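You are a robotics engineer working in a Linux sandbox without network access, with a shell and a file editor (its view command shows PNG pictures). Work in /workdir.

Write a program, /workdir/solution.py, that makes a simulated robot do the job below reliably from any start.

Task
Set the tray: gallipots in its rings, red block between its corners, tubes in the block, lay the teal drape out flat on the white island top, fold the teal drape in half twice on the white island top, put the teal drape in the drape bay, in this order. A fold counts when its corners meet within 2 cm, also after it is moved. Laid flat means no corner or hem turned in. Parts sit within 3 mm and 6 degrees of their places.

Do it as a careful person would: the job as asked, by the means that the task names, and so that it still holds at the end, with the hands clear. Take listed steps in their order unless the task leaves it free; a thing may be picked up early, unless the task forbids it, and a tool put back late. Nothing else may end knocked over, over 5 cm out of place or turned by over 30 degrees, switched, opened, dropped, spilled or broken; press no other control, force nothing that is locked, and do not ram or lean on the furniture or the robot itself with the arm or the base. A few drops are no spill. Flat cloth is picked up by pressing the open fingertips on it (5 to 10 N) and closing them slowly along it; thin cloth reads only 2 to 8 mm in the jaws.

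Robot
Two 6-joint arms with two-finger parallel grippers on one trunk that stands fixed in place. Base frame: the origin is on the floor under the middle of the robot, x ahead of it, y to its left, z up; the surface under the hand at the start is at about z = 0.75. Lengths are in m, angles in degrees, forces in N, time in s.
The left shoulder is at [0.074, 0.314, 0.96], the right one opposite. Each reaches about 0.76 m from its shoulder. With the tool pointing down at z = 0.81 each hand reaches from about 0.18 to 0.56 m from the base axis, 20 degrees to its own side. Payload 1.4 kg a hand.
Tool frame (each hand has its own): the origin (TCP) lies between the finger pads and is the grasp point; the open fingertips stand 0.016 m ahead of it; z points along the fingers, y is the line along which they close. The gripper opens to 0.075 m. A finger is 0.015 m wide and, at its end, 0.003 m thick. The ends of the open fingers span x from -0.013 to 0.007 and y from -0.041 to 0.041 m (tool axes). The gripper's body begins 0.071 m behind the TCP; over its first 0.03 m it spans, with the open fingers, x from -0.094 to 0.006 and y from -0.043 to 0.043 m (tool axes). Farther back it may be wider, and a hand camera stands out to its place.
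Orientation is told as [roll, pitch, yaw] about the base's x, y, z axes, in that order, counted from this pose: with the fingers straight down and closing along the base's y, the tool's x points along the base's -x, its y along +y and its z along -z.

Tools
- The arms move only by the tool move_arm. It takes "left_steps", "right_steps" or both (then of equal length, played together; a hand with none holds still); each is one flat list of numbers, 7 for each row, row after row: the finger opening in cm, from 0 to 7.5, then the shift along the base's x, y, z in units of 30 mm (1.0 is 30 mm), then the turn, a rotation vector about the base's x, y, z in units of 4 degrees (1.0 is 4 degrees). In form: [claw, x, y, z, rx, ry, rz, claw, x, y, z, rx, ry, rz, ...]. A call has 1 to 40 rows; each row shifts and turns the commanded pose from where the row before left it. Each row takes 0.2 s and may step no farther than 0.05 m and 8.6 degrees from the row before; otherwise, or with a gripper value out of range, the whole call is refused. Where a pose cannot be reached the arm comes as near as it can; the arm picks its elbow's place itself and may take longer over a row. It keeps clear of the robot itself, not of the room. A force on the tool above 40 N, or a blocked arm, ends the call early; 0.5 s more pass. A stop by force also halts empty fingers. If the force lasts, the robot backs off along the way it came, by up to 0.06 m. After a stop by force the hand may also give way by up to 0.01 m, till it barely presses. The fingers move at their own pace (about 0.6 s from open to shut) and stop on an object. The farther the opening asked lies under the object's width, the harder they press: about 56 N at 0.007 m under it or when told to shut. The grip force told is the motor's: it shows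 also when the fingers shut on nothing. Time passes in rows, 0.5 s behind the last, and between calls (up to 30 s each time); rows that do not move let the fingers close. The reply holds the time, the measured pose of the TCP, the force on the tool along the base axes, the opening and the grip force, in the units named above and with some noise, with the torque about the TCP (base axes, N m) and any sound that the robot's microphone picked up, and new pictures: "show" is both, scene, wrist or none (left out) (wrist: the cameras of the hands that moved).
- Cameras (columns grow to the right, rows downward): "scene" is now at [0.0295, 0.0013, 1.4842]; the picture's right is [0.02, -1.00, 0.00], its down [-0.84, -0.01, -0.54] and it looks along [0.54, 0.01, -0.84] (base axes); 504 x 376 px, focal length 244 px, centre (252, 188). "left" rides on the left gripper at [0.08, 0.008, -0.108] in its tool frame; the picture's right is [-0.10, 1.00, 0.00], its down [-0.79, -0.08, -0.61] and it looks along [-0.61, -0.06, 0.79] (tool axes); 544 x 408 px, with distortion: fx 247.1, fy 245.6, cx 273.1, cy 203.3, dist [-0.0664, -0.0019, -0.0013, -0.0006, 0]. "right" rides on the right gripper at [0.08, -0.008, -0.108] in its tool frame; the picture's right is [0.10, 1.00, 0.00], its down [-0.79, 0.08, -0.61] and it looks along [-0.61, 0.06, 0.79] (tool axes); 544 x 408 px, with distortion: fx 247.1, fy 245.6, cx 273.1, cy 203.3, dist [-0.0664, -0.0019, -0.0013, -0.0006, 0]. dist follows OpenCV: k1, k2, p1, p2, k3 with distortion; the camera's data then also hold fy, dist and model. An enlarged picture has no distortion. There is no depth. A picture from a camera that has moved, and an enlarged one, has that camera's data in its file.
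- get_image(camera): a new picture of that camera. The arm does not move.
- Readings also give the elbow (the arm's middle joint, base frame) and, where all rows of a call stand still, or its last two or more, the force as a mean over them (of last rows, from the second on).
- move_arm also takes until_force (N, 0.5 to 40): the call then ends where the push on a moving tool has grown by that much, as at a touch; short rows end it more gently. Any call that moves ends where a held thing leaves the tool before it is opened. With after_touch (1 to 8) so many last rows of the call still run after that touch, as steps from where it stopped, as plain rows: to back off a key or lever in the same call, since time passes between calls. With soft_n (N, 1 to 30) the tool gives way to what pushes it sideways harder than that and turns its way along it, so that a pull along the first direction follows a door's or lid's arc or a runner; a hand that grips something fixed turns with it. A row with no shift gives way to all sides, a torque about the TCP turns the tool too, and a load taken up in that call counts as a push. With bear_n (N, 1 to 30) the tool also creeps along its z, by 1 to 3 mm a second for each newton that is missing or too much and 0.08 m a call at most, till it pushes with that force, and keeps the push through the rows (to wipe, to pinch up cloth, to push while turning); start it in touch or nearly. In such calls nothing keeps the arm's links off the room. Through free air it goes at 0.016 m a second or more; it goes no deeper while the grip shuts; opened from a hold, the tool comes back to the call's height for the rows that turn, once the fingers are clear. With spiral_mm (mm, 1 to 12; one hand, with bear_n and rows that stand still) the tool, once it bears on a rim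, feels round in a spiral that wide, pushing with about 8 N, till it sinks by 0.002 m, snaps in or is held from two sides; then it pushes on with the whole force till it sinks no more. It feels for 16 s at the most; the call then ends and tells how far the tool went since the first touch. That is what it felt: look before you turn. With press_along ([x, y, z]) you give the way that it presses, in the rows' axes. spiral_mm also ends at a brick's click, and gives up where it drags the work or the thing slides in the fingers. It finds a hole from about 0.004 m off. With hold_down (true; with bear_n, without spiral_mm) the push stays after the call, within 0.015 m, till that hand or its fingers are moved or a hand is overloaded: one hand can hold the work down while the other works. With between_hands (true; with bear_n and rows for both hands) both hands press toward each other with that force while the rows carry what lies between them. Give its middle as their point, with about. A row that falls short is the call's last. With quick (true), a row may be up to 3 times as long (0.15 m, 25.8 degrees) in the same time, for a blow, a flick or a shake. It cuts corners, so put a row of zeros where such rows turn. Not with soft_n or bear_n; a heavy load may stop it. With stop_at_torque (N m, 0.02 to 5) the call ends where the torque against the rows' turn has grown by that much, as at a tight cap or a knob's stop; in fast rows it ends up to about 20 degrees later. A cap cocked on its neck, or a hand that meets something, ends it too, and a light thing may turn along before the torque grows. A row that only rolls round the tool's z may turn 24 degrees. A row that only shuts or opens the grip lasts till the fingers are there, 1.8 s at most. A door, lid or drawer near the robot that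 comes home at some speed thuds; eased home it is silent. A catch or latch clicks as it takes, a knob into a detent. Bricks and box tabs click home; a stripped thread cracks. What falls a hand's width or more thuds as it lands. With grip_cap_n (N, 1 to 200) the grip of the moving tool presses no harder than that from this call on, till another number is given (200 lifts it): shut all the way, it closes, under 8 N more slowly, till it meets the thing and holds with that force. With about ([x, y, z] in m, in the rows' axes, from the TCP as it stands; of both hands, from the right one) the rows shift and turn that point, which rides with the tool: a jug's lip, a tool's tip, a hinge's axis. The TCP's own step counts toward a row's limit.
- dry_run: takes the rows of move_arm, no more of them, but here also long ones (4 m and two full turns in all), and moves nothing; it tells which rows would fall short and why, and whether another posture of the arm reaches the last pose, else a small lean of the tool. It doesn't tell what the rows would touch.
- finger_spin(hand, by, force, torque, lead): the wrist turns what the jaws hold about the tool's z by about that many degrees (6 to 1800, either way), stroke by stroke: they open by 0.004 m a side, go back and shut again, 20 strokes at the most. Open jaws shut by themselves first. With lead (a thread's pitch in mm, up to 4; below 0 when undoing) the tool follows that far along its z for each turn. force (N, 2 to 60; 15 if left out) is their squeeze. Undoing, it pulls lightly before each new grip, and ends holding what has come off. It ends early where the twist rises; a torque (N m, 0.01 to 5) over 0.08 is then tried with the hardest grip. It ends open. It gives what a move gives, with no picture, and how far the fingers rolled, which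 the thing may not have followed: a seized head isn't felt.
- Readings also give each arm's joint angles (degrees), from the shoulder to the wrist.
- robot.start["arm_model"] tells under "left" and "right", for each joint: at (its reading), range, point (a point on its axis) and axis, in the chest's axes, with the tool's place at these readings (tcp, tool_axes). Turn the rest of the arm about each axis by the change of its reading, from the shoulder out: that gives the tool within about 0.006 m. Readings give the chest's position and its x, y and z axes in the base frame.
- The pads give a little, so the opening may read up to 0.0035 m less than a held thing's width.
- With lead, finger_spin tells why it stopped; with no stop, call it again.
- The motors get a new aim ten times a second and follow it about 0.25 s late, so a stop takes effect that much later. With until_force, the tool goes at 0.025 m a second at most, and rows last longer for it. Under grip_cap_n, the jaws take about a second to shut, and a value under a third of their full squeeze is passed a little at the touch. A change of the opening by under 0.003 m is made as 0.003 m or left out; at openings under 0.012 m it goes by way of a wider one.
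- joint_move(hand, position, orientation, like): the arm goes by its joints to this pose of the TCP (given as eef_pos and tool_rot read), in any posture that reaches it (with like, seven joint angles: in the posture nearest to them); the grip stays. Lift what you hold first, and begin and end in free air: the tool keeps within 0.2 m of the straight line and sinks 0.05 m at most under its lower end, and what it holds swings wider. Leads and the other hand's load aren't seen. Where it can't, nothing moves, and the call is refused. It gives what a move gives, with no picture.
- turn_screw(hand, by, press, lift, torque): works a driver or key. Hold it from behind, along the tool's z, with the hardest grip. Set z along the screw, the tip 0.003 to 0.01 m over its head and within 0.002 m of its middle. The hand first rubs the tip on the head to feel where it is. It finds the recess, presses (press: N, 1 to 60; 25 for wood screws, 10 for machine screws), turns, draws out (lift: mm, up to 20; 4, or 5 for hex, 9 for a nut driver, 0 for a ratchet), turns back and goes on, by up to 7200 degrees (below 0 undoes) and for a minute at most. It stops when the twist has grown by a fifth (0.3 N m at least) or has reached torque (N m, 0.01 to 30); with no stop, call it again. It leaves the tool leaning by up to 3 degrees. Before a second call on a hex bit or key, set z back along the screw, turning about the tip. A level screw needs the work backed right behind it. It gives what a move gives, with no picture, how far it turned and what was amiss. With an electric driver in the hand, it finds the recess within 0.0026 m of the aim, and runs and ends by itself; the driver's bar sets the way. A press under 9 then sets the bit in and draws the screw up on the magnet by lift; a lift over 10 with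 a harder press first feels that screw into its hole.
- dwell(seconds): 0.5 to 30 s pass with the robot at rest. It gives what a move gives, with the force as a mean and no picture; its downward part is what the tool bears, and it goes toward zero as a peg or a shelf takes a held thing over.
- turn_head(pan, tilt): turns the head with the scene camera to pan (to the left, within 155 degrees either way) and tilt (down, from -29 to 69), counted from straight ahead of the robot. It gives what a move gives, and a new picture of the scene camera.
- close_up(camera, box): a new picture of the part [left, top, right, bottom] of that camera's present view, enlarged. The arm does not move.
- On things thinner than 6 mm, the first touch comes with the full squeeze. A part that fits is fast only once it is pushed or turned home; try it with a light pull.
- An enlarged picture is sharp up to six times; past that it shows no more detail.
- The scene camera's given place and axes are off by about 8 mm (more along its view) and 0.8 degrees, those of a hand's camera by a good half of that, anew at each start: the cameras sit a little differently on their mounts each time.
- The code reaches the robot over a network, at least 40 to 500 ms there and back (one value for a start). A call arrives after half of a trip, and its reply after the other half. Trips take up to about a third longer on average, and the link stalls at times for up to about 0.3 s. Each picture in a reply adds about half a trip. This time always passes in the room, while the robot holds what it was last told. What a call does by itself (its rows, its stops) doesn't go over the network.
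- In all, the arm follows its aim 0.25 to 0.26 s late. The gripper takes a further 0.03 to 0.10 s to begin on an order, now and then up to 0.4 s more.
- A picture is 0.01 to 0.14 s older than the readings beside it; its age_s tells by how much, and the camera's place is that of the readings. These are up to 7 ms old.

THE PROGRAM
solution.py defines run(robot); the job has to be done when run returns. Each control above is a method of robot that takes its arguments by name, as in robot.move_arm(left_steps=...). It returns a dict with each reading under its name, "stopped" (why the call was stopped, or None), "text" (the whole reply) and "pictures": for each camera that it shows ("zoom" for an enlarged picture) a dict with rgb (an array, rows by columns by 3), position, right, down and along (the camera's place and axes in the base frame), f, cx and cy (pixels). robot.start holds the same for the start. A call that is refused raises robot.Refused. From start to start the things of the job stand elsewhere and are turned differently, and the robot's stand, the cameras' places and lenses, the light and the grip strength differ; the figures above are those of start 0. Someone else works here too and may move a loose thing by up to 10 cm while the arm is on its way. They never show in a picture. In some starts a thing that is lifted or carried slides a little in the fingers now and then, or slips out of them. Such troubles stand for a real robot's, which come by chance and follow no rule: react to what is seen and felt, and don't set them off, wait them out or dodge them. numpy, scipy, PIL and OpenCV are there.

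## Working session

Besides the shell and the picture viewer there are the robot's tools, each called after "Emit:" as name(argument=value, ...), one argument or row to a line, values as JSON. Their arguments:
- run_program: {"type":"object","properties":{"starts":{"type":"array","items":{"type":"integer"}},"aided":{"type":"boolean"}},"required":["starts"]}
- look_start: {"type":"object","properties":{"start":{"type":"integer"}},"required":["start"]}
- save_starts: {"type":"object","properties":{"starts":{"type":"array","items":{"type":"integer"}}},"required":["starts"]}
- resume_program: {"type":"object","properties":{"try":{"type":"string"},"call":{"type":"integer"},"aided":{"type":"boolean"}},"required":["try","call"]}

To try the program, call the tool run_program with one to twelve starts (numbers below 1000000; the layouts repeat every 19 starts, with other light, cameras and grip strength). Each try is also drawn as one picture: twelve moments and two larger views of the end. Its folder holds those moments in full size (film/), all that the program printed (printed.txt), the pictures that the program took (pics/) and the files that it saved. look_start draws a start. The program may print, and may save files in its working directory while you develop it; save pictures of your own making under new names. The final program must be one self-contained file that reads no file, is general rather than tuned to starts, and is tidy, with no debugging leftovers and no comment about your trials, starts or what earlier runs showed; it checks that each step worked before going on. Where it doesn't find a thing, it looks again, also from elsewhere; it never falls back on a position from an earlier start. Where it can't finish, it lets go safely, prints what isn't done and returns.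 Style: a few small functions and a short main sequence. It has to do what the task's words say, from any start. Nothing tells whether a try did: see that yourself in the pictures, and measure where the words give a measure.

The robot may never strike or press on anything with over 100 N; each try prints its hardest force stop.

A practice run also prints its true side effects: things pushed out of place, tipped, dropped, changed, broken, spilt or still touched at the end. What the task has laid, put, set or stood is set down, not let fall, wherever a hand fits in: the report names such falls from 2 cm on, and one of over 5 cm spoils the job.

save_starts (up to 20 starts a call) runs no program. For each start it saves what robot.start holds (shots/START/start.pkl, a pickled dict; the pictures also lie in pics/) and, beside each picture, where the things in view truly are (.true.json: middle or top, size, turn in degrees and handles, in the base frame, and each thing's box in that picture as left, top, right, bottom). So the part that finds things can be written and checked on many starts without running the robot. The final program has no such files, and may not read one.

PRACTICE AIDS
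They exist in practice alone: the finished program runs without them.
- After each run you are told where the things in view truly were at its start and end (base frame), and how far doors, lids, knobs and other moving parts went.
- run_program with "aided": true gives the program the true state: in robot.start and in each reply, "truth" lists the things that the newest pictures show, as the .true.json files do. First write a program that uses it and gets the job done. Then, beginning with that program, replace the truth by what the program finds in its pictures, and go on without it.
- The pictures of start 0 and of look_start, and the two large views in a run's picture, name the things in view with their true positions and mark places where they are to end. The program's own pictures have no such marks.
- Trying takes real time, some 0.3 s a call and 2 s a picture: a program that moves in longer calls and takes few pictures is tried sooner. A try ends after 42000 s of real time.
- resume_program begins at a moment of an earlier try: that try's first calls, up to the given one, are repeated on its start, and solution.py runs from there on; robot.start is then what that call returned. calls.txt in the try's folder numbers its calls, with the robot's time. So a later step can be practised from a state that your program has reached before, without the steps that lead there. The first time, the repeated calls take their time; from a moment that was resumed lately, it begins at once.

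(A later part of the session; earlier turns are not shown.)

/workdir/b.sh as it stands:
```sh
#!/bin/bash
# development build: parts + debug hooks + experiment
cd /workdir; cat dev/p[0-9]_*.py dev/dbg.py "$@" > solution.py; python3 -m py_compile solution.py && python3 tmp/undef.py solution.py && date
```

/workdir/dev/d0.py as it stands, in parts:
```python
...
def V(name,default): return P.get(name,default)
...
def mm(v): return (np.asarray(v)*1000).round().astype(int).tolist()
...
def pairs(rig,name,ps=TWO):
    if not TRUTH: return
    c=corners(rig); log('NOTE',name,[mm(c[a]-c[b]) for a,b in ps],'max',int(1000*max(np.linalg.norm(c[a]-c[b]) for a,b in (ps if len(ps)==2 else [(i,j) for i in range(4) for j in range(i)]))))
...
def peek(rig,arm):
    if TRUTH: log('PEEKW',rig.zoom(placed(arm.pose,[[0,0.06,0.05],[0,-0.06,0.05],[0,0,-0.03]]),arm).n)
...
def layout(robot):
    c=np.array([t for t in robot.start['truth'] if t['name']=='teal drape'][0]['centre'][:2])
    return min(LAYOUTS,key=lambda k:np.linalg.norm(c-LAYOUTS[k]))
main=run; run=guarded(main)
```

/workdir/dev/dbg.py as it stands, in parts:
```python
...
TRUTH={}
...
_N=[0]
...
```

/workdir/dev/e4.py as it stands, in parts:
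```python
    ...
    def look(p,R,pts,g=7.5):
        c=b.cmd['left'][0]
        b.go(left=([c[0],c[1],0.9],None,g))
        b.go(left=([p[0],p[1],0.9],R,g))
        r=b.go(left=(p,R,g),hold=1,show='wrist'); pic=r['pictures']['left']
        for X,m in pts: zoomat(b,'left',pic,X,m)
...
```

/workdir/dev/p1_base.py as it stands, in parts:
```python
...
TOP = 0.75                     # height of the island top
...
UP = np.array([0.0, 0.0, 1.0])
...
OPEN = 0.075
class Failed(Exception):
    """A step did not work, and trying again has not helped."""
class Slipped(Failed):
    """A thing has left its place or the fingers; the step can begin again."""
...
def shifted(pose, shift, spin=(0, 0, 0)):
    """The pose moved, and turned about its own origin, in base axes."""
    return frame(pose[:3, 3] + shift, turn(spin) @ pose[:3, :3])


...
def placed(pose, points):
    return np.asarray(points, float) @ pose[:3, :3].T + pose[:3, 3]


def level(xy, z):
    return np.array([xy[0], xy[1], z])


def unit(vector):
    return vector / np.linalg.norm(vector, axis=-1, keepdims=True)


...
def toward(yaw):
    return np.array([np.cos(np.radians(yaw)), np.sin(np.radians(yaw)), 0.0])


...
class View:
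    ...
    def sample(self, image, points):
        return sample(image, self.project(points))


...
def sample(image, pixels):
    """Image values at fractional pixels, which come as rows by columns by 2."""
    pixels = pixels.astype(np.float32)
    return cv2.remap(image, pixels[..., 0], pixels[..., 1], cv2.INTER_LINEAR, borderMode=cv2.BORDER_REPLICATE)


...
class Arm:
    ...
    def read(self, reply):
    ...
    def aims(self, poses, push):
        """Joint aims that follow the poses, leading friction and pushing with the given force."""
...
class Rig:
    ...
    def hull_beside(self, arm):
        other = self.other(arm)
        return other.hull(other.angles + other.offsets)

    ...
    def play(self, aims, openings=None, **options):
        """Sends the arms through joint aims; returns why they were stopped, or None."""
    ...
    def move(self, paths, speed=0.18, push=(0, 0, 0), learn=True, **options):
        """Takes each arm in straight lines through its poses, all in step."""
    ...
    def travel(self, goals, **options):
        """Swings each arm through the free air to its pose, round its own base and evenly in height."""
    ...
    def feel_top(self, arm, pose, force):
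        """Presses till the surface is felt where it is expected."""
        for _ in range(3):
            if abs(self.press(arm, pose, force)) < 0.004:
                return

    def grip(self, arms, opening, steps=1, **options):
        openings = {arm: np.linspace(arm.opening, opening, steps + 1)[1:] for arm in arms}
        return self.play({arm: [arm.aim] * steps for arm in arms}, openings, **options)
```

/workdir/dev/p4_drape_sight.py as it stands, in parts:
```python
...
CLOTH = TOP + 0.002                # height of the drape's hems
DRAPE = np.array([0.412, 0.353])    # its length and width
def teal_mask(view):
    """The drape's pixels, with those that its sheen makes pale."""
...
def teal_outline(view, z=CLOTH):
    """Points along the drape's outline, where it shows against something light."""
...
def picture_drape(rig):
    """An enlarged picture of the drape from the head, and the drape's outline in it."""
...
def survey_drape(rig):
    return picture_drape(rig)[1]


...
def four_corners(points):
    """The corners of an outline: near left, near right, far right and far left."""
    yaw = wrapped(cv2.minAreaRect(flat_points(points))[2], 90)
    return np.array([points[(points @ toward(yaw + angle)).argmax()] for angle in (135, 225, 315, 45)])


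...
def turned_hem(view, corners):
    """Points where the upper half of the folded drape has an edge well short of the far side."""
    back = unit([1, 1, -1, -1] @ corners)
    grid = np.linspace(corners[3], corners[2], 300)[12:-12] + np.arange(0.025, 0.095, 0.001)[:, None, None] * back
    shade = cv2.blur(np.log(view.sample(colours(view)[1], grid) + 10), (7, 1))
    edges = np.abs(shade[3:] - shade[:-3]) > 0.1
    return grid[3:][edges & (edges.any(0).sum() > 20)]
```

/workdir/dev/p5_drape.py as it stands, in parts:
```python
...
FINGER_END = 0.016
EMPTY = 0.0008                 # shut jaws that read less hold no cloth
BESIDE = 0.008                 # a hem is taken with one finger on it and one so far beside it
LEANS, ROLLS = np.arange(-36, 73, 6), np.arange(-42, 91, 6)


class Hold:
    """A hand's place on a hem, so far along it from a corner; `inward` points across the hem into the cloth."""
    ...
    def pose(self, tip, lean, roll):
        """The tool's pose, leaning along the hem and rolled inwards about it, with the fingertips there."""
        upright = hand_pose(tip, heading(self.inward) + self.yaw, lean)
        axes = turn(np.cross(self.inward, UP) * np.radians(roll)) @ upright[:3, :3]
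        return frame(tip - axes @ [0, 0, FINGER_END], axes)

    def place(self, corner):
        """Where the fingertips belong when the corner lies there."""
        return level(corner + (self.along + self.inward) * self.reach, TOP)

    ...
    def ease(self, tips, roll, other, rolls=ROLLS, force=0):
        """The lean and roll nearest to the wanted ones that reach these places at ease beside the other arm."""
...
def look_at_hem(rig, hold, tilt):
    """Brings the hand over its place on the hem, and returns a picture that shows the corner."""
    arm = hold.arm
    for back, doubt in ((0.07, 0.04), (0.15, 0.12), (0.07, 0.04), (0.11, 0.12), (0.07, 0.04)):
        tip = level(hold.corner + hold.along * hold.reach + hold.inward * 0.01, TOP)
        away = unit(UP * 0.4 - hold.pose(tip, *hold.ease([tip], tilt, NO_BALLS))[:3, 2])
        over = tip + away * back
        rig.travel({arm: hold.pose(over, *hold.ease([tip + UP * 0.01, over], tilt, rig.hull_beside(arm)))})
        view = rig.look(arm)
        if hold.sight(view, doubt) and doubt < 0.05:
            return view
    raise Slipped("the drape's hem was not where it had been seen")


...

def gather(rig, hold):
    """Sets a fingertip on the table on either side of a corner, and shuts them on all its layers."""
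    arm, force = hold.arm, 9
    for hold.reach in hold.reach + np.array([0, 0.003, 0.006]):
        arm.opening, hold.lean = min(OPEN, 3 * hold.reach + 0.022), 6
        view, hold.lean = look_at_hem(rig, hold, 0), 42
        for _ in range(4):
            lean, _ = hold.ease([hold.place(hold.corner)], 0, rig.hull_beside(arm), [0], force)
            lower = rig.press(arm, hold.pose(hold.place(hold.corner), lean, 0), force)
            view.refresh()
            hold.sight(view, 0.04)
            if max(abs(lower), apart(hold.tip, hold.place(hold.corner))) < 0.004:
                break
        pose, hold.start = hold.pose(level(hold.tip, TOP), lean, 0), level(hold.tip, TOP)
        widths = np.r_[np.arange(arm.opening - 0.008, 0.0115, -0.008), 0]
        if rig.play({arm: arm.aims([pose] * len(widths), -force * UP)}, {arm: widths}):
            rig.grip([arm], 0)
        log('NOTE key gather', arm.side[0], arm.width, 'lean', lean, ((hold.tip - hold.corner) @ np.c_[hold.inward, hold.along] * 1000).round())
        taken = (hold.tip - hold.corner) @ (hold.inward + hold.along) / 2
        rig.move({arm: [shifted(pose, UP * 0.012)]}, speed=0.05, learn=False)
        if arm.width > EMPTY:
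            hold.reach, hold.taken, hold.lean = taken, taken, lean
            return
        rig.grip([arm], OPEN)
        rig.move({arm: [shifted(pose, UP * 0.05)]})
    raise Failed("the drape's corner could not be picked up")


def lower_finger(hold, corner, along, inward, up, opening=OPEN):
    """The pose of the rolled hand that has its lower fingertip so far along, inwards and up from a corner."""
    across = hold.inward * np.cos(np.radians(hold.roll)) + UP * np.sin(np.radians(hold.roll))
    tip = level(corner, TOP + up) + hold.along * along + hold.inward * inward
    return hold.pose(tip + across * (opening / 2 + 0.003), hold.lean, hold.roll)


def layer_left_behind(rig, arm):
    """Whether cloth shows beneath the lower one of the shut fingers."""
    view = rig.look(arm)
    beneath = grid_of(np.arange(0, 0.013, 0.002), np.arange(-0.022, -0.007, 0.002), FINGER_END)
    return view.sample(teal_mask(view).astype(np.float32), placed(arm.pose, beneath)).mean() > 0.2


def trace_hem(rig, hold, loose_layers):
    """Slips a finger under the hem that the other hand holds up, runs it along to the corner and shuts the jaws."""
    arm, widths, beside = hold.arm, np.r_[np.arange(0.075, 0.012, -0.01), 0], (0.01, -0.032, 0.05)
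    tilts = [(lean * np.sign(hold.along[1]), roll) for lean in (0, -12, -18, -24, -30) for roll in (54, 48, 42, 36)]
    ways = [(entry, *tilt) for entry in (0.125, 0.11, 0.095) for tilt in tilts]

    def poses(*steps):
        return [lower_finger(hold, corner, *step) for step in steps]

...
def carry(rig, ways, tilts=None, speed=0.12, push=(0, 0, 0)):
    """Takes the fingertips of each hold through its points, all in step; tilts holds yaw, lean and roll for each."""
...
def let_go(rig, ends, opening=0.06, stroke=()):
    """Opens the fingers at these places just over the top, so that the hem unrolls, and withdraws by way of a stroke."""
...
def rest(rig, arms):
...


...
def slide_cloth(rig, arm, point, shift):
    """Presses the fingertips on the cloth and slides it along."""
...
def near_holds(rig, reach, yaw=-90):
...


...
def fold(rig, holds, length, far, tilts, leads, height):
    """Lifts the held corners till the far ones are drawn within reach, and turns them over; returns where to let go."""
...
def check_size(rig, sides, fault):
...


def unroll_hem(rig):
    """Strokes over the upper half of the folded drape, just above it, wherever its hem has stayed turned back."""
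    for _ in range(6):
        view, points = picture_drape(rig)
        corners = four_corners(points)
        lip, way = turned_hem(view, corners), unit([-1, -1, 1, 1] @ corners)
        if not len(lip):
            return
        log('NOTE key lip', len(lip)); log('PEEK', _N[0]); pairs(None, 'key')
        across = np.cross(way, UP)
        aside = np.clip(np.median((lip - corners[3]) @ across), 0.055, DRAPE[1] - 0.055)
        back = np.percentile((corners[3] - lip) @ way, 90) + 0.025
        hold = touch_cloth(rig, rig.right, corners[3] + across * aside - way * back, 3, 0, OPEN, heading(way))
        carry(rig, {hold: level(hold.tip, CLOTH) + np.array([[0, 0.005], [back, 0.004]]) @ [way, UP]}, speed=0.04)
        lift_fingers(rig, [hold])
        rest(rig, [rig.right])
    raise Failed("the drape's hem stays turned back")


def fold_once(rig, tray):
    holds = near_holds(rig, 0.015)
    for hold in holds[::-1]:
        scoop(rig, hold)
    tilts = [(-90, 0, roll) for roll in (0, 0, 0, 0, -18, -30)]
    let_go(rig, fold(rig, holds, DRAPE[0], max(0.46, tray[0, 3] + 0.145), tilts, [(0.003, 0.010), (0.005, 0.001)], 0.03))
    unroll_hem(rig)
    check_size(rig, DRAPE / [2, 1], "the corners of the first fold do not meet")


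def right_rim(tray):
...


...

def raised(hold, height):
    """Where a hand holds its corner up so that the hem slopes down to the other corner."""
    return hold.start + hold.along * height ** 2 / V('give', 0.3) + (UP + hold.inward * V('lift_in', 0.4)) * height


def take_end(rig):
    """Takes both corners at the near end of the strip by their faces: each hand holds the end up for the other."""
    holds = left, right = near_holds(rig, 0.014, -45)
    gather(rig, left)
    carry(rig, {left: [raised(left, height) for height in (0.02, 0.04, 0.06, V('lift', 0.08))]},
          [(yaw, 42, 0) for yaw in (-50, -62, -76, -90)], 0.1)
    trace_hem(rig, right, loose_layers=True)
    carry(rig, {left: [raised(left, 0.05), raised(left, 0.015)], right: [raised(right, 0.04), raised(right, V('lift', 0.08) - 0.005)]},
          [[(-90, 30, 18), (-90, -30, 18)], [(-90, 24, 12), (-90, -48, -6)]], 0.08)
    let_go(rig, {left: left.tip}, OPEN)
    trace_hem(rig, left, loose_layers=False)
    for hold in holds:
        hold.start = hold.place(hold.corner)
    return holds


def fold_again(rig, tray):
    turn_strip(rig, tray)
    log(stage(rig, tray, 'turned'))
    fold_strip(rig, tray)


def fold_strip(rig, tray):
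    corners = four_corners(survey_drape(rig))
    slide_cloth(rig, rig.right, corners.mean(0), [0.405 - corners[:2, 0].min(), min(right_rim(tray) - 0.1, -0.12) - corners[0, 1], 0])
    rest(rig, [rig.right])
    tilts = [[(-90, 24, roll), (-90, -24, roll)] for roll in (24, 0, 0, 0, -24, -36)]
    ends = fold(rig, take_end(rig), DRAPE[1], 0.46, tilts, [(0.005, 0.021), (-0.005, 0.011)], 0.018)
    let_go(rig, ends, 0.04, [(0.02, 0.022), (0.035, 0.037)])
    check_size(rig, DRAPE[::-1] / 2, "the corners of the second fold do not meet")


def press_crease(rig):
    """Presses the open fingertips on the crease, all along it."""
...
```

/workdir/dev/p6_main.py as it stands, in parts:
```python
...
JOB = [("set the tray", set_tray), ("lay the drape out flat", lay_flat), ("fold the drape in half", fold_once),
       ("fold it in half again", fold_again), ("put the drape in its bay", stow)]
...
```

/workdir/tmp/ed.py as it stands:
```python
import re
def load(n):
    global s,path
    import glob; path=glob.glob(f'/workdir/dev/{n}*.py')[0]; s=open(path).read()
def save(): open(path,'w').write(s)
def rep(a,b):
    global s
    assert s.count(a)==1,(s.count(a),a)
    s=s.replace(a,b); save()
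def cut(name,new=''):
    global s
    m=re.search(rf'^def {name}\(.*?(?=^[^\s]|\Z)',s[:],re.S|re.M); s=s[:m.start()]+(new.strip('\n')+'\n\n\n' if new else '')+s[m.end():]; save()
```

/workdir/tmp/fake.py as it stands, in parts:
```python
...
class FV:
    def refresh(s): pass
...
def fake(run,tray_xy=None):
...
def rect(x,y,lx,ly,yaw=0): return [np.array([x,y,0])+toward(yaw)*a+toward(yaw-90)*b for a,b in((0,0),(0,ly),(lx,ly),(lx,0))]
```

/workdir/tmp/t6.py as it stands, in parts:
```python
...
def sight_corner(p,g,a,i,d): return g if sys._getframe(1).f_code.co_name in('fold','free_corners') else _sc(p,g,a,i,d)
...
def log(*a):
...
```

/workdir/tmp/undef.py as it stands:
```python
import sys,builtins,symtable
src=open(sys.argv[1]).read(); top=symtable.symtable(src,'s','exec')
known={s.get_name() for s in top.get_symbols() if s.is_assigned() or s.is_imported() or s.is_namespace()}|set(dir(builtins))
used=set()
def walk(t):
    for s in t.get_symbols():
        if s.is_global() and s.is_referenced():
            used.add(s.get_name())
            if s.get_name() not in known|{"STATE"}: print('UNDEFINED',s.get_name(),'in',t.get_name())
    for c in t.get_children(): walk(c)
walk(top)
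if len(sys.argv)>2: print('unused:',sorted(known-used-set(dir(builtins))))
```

```bash
cd /workdir && cp dev/p5_drape.py tmp/p5_before_merge.py && cat > tmp/m1.py <<'EOF'
exec(open('/workdir/tmp/ed.py').read())
load('p5')
rep('''EMPTY = 0.0008                 # shut jaws that read less hold no cloth
''','''EMPTY = 0.0008                 # shut jaws that read less hold no cloth
ONE_LAYER = 0.0021             # shut jaws that read more hold at least two layers
''')
rep('''LEANS, ROLLS = np.arange(-36, 73, 6), np.arange(-42, 91, 6)
''','''LEANS, ROLLS = np.arange(-36, 73, 6), np.arange(-42, 91, 6)
LOW_TILTS = [(lean, roll) for lean in range(0, 37, 6) for roll in (54, 48, 42)]
''')
rep("(0.11, 0.12), (0.07, 0.04)):","(0.11, 0.04), (0.15, 0.04)):")
rep("def gather(rig, hold):","def gather(rig, hold, slant):")
rep("look_at_hem(rig, hold, 0), 42","look_at_hem(rig, hold, 0), slant")
cut('lower_finger','''
def lower_finger(hold, tilt, along, inward, up, opening=OPEN):
    """The pose of the rolled hand that has its lower fingertip so far along, inwards and up from the corner."""
    across = hold.inward * np.cos(np.radians(tilt[1])) + UP * np.sin(np.radians(tilt[1]))
    tip = level(hold.corner, TOP + up) + hold.along * along + hold.inward * inward
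    return hold.pose(tip + across * (opening / 2 + 0.003), *tilt)


def easiest_tilt(rig, hold, steps):
    """The least strain with which the lower finger takes these steps, and the lean and roll for it."""
    other = rig.hull_beside(hold.arm) - [0, 0, 0, 0.005]
    return min((max(hold.arm.strain(lower_finger(hold, tilt, *step), other) for step in steps)
                + 0.1 * abs(tilt[0] - 24) - tilt[1], tilt) for tilt in LOW_TILTS)


def face_corner(rig, hold, last_step):
    """Sets the lower finger on the top in front of the corner, and finds the corner from there."""
    arm, points, beside = hold.arm, survey_drape(rig), (0.01, -0.028)
    arm.opening, hold.corner = OPEN, points[(points @ (hold.along + hold.inward)).argmin()]
    _, tilt = easiest_tilt(rig, hold, [(*beside, 0), last_step])
    log('PEEK', _N[0]); log('NOTE trace', arm.side[0], tilt, mm(hold.corner[:2]))
    rig.travel({arm: lower_finger(hold, tilt, *beside, 0.05)})
    rig.feel_top(arm, lower_finger(hold, tilt, *beside, 0), 4)
    seen = sight_corner(teal_outline(rig.look(arm)), hold.corner, hold.along, hold.inward, 0.05)
    hold.corner = hold.corner if seen is None else seen
''')
cut('layer_left_behind','''
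def slip_under(rig, hold, holder, depth):
    """Slips the lower finger under the hem beside the hand that holds it up; tells whether cloth covers it now."""
    arm, (far, aside) = hold.arm, (holder.tip - hold.corner) @ np.c_[hold.along, hold.inward]
    ways = []
    for along in far - np.array([0.04, 0.046, 0.055, 0.065, 0.075]):
        hem = (aside - holder.taken) * along / far
        steps = [(along, hem - 0.028, 0.015), (along, hem - 0.01, 0.006), (along, hem + depth + 0.004, 0.006)]
        strain, tilt = easiest_tilt(rig, hold, steps)
        ways.append((strain - 1500 * along, tilt, steps))
    _, tilt, steps = min(ways)
    hold.lean, hold.roll = tilt
    log('NOTE trace in', mm([far, aside, far - steps[0][0]]), tilt)
    if rig.move({arm: [shifted(arm.pose, UP * 0.015), *(lower_finger(hold, tilt, *step) for step in steps)]}, 0.08, learn=False):
        return False
    view = rig.look(arm)
    log('PEEKE', _N[0])
    finger = [[(0, np.copysign(0.037, -arm.pose[2, 1]), z) for z in (0.008, 0.002, -0.004)]]
    return view.sample(teal_mask(view).astype(np.float32), placed(arm.pose, finger)).mean() > 0.5
''')
cut('trace_hem','''
def take_corner(rig, hold, holder):
    """Runs a finger along under the hem that the other hand holds up, and shuts the jaws on the corner."""
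    arm, widths = hold.arm, np.r_[np.arange(0.075, 0.012, -0.01), 0]
    for lift, depth in ((V('lift', 0.055), 0.028), (0.062, 0.032), (0.07, 0.036)):
        shut = [(0.02, depth, 0.007 * (1 - width / OPEN), width) for width in widths]
        carry(rig, {holder: [raised(holder, lift)]}, speed=0.08)
        face_corner(rig, hold, shut[-1])
        under = slip_under(rig, hold, holder, depth)
        log(None if under else 'NOTE key not under')
        _, tilt = easiest_tilt(rig, hold, [shut[0], shut[-1]])
        halfway = lower_finger(hold, np.mean([tilt, (hold.lean, hold.roll)], 0), 0.07, depth + 0.006, 0.001)
        poses = [lower_finger(hold, tilt, *step) for step in shut]
        if under and not rig.move({arm: [halfway, poses[0]]}, speed=0.05, push=-1.5 * UP):
            log(TRUTH and log('PEEKC', rig.look(arm).n) or None)
            if rig.play({arm: arm.aims(poses, np.zeros(3))}, {arm: widths}):
                rig.grip([arm], 0)
            log('NOTE key traced', arm.side[0], arm.width); peek(rig, arm); pairs(rig, 't')
            if arm.width > ONE_LAYER:
                hold.reach, hold.taken, hold.start, (hold.lean, hold.roll) = 0.023, 0.014, level(hold.tip, TOP), tilt
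                return
            arm.opening = 0.02
        way_out = np.array([[0, 0.005], [0.045, 0.01], [0.045, 0.08]]) @ [-hold.inward, UP]
        rig.move({arm: [shifted(arm.pose, shift) for shift in way_out]}, speed=0.06)
        rest(rig, [arm])
    raise Slipped("the drape's corner could not be taken between the fingers")
''')
cut('raised')
rep('''def take_corner(rig, hold, holder):''','''def raised(hold, height):
    """Where a hand holds its corner up so that the hem slopes down to the other corner."""
    return hold.start + hold.along * height ** 2 / 0.2 + UP * height


def take_corner(rig, hold, holder):''')
cut('take_end','''
def take_end(rig):
    """Takes both corners at the near end of the strip by their faces: each hand holds the end up for the other."""
    holds = left, right = near_holds(rig, 0.014, -45)
    corners, right.yaw = [hold.corner for hold in holds], 90
    gather(rig, left, V('slant', 30))
    carry(rig, {left: [raised(left, height) for height in (0.02, 0.035, 0.048)]}, [(-55, 42, 0), (-72, 42, 0), (-90, 48, 0)], 0.1)
    take_corner(rig, right, left)
    carry(rig, {left: [raised(left, 0.035), raised(left, 0.012)], right: [raised(right, 0.03), raised(right, 0.05)]},
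          [[(-70, 36, 0), (90, 36, 30)], [(-45, 30, 0), (90, 48, 6)]], 0.08)
    let_go(rig, {left: left.tip}, 0.05)
    log(pairs(rig, 'g'))
    left.yaw = -90
    take_corner(rig, left, right)
    for hold, corner in zip(holds, corners):
        hold.corner, hold.start = corner, hold.place(corner)
    return holds
''')
cut('fold_strip','''
def fold_strip(rig, tray):
    corners = four_corners(survey_drape(rig))
    near, left = min(0.43, tray[0, 3] + 0.11), min(right_rim(tray) / 2 - 0.115, -0.11)
    slide_cloth(rig, rig.right, corners.mean(0), [near - corners[:2, 0].min(), left - corners[0, 1], 0])
    rest(rig, [rig.right])
    tilts = [[(-90, 24, roll), (90, 24, roll)] for roll in (24, 0, 0, 0, -24, -36)]
    ends = fold(rig, take_end(rig), DRAPE[1], 0.46, tilts, [(0.005, 0.021), (-0.005, 0.011)], 0.018)
    let_go(rig, ends, 0.04, [(0.02, 0.022), (0.035, 0.037)])
    check_size(rig, DRAPE[::-1] / 2, "the corners of the second fold do not meet")
''')
rep("    gather(rig, hold)\n    path","    gather(rig, hold, 42)\n    path")
cut('unroll_hem','''
def flip_hem(rig, spot, way):
    """Pins the cloth with one fingertip, and opens the other one along it to push a turned hem over."""
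    arm, force, widths = rig.right, 7, np.linspace(0.015, OPEN, 13)
    hold, tilts = Hold(arm, spot, np.cross(way, UP), 0, way), np.degrees(0.0025 / widths)
    lean, _ = hold.ease([spot, spot + way * 0.06], tilts[-1], rig.hull_beside(arm), tilts[-1:], force)
    poses = [hold.pose(level(spot, CLOTH) + way * width / 2, lean, tilt) for width, tilt in zip(widths, tilts)]
    arm.opening = widths[0]
    rig.travel({arm: shifted(poses[0], UP * 0.04)})
    rig.feel_top(arm, poses[0], force)
    rig.play({arm: arm.aims(poses[1:], -force * UP)}, {arm: widths[1:]})
    log(TRUTH and log('PEEKL', rig.look(arm).n) or None)
    carry(rig, {hold: level(hold.tip, CLOTH) + np.array([[0, 0.007], [0.02, 0.009], [0.02, 0.05]]) @ [way, UP]}, speed=0.05)
    rest(rig, [arm])


def unroll_hem(rig):
    """Turns the hem of the folded drape's upper half out, wherever it has stayed turned back."""
    for _ in range(6):
        view, points = picture_drape(rig)
        corners = four_corners(points)
        lip, way = turned_hem(view, corners), unit([-1, -1, 1, 1] @ corners)
        if not len(lip):
            return
        log('NOTE key lip', len(lip)); log('PEEK', _N[0]); pairs(None, 'key')
        aside, back = ((lip - corners[3]) @ np.c_[np.cross(way, UP), -way]).T
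        deepest = back >= np.percentile(back, 75)
        aside = np.clip(np.median(aside[deepest]), 0.025, DRAPE[1] - 0.025)
        flip_hem(rig, corners[3] + np.cross(way, UP) * aside - way * (np.median(back[deepest]) + 0.03), way)
    raise Failed("the drape's hem stays turned back")
''')
rep("[(0.003, 0.010), (0.005, 0.001)], 0.03))","[(0.003, V('lead', 0.014)), (0.005, V('lead', 0.014) - 0.009)], V('height', 0.038)))")
EOF
python3 tmp/m1.py && cat > dev/e40.py <<'EOF'
JOB[0]=('x',set_tubes); P['play']=0.04
@guarded
def run(robot):
    if layout(robot)%2: P.update(height=0.046,lead=0.016)
    log('NOTE key V',len(P)); main(robot)
EOF
cat tmp/t6.py | head -70; ./b.sh dev/d0.py dev/e40.py
```

```text
exec(open('/workdir/tmp/fake.py').read())
Fake.call=lambda s,*a,**k: None
Fake.zoom=lambda s,*a,**k: FV()
import os; P=eval(os.environ.get("PP","{}")); FREE=[0]; _N=[0]
def V(n,d): return P.get(n,d)
hang=layer_left_behind=unroll_hem=corners=pairs=note_release=note_free=peek=stage=mm=check_size=lambda *a: None
mm=lambda v: []
_sc=sight_corner
def sight_corner(p,g,a,i,d): return g if sys._getframe(1).f_code.co_name in('fold','free_corners') else _sc(p,g,a,i,d)
def attempt(name,f,*a):
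    t=time.time()
    try: f(*a); print('  ',name,'ok %.1fs'%(time.time()-t))
    except Failed as e:
        import traceback; print('  ',name,'FAILED',e,[fr.name for fr in traceback.extract_tb(e.__traceback__)][1:])
def log(*a):
    if a[0] and 'gather' in a[0]: print(a[1],a[4],end=' ')
    if a[0] and a[0].startswith('NOTE trace'): print(*a[1:],end=' ')
for run,xy in (('036_start14',(.428,.08)),('036_start5',(.478,.13)),('036_start17',(.428,.23)),('036_start5',(.478,.23))):
    print('\n',run,xy); y0=xy[1]-.13
    nr=max(.24,xy[0]-.203)
    for name,f,c in (('spread',spread,rect(.3,y0-.09,.21,.353)),('fold1',fold_once,rect(max(.262,xy[0]-.202),y0-.037,.41,.353)),('turn',turn_strip,rect(nr,y0-.037,.205,.353)),('fold2',fold_strip,rect(min(.43,xy[0]-.018)+.02,min(.5*y0-.115,-.11)-.001,.353,.205,-6)),
        ('press2',lambda r,t:press_crease(r),rect(.28,y0-.1,.17,.205)),('stow',stow,rect(xy[0]+.045,y0-.07,.177,.205))):
        if sys.argv[1:] and name not in sys.argv[1:]: continue
        rig,tray=fake(run,xy); CL[0]=c; attempt(name,f,rig,tray)
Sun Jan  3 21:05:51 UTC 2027
```

```bash
cd /workdir && cat tmp/fake.py
```

```text
# kinematics-only harness: exec() it, then rig,tray=fake('036_start14'); CL[0]= corner list
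exec(open('/workdir/tmp/dev.py').read())
import time
def log(*a):
    if VERB[0]: print(*a)
VERB=[False]; CL=[None]; STAT={}
def probe(*a): pass
def dump(*a,**k): pass
class FV:
    def refresh(s): pass
def outline_of(c): return np.vstack([np.linspace(a,b,200) for a,b in zip(c,np.roll(c,-1,0))])
def teal_outline(view,z=CLOTH): return outline_of(np.array([level(p,CLOTH) for p in CL[0]]))
def survey_drape(rig): return teal_outline(None)
class Fake(Rig):
    def look(s,arm=None): return FV()
    def play(s,aims,openings=None,**o):
        c=s.clearance(aims); fn=sys._getframe(1); names=[]
        while fn: names.append(fn.f_code.co_name); fn=fn.f_back
        names='<'.join(n for n in names[:5] if n not in('move','<module>'))
        if c<0.03: print('   clearance %.3f'%c,names)
        for a,L in aims.items():
            pushing=np.abs(L[-1]-a.goal).max()>0.015 if hasattr(a,'goal') else False
            for q in L:
                h=a.hull(q)[:len(HAND_BALLS)]; st=(np.abs(h[:,:3])-h[:,3:]-[.17,.44,.852]).max(1).min()
                t=a.hull(q+a.offsets); ob=ball_gap(t,a.obstacles)
                if st<0 or (ob<-0.002 and not pushing): print('   %s stand %.3f obstacle %.3f'%(a.side,st,ob),names); break
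            j3=np.degrees(min(q[2] for q in L))
            if j3<38: print('   %s J3 %.0f'%(a.side,j3),names)
            a.aim=L[-1]; a.angles=a.goal.copy(); a.told=a.forward(a.angles)[0]
            if openings: a.opening=openings[a][-1]
            a.width=max(a.opening,0.002)
def fake(run,tray_xy=None):
    st=pickle.load(open([f for n in ('cal','set_tubes') for f in glob.glob(f'/workdir/runs/{run}/{n}.pkl')][0],'rb'))
    rig=Fake.__new__(Fake); rig.left,rig.right=rig.arms=[mkarm(d) for d in st['arms']]
    tray=st['tray'] if tray_xy is None else tray_frame([tray_xy[0]-0.128,tray_xy[1],0])
    rim=np.vstack([np.linspace(a,b,16) for a,b in zip(TRAY_RIM,np.roll(TRAY_RIM,1,0))])
    for a in rig.arms: a.obstacles=np.vstack([np.c_[placed(tray,rim)-UP*0.008,np.full(64,0.014)],[[*placed(tray,CORNERS+[0,s,z]),0.016] for s in(-0.015,0.015) for z in (0.072,0.05)]])
    return rig,tray
def rect(x,y,lx,ly,yaw=0): return [np.array([x,y,0])+toward(yaw)*a+toward(yaw-90)*b for a,b in((0,0),(0,ly),(lx,ly),(lx,0))]
```

```bash
cd /workdir && python3 - <<'EOF'
s=open('tmp/fake.py').read()
s=s.replace("    def refresh(s): pass\n","    def refresh(s): pass\n    def sample(s,*a): return np.ones(3)\nteal_mask=lambda v: np.ones(3); TRUTH={}\n").replace("max(a.opening,0.002)","max(a.opening,0.0025)")
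open('tmp/fake.py','w').write(s)
s=open('tmp/t6.py').read()
s=s.replace("('press2',","('lip',lambda r,t:[flip_hem(r,level([max(.46,xy[0]+.017)-.06,y0-.037-a],CLOTH),toward(0)) for a in (0.025,0.18,0.33)],rect(.28,y0-.1,.17,.205)),('press2',")
open('tmp/t6.py','w').write(s)
EOF
python3 tmp/t6.py fold2 lip
```

```text
 036_start14 (0.428, 0.08)
l 30 r (24, 54) [] [] (36, 54) l (24, 54) [] [] (36, 54)    fold2 ok 3.6s
   lip ok 0.3s

 036_start5 (0.478, 0.13)
l 30 r (24, 54) [] [] (36, 54) l (24, 54) [] [] (36, 54)    fold2 ok 3.6s
   lip ok 0.4s

 036_start17 (0.428, 0.23)
l 30 r (24, 54) [] [] (36, 54) l (24, 54) [] [] (36, 54)    fold2 ok 3.5s
   lip FAILED the drape is out of the right arm's reach ['<lambda>', 'flip_hem', 'ease']

 036_start5 (0.478, 0.23)
l 30 r (24, 54) [] [] (36, 54) l (24, 54) [] [] (36, 54)    fold2 ok 3.6s
   lip FAILED the drape is out of the right arm's reach ['<lambda>', 'flip_hem', 'ease']
```

```bash
cd /workdir && python3 - <<'EOF'
exec(open('/workdir/tmp/ed.py').read())
load('p5')
rep("arm, force, widths = rig.right, 7, np.linspace(0.015, OPEN, 13)","arm, force, widths = rig.left if spot[1] > -0.08 else rig.right, 7, np.linspace(0.015, OPEN, 13)")
s=open('tmp/t6.py').read().replace("for a in (0.025,0.18,0.33)","for a in np.linspace(0.025,0.33,14)"); open('tmp/t6.py','w').write(s)
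EOF
python3 tmp/t6.py lip && ./b.sh dev/d0.py dev/e40.py
```

```text
 036_start14 (0.428, 0.08)
   lip ok 1.7s

 036_start5 (0.478, 0.13)
   lip ok 2.0s

 036_start17 (0.428, 0.23)
   lip ok 2.5s

 036_start5 (0.478, 0.23)
   lip ok 2.9s
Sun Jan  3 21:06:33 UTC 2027
```

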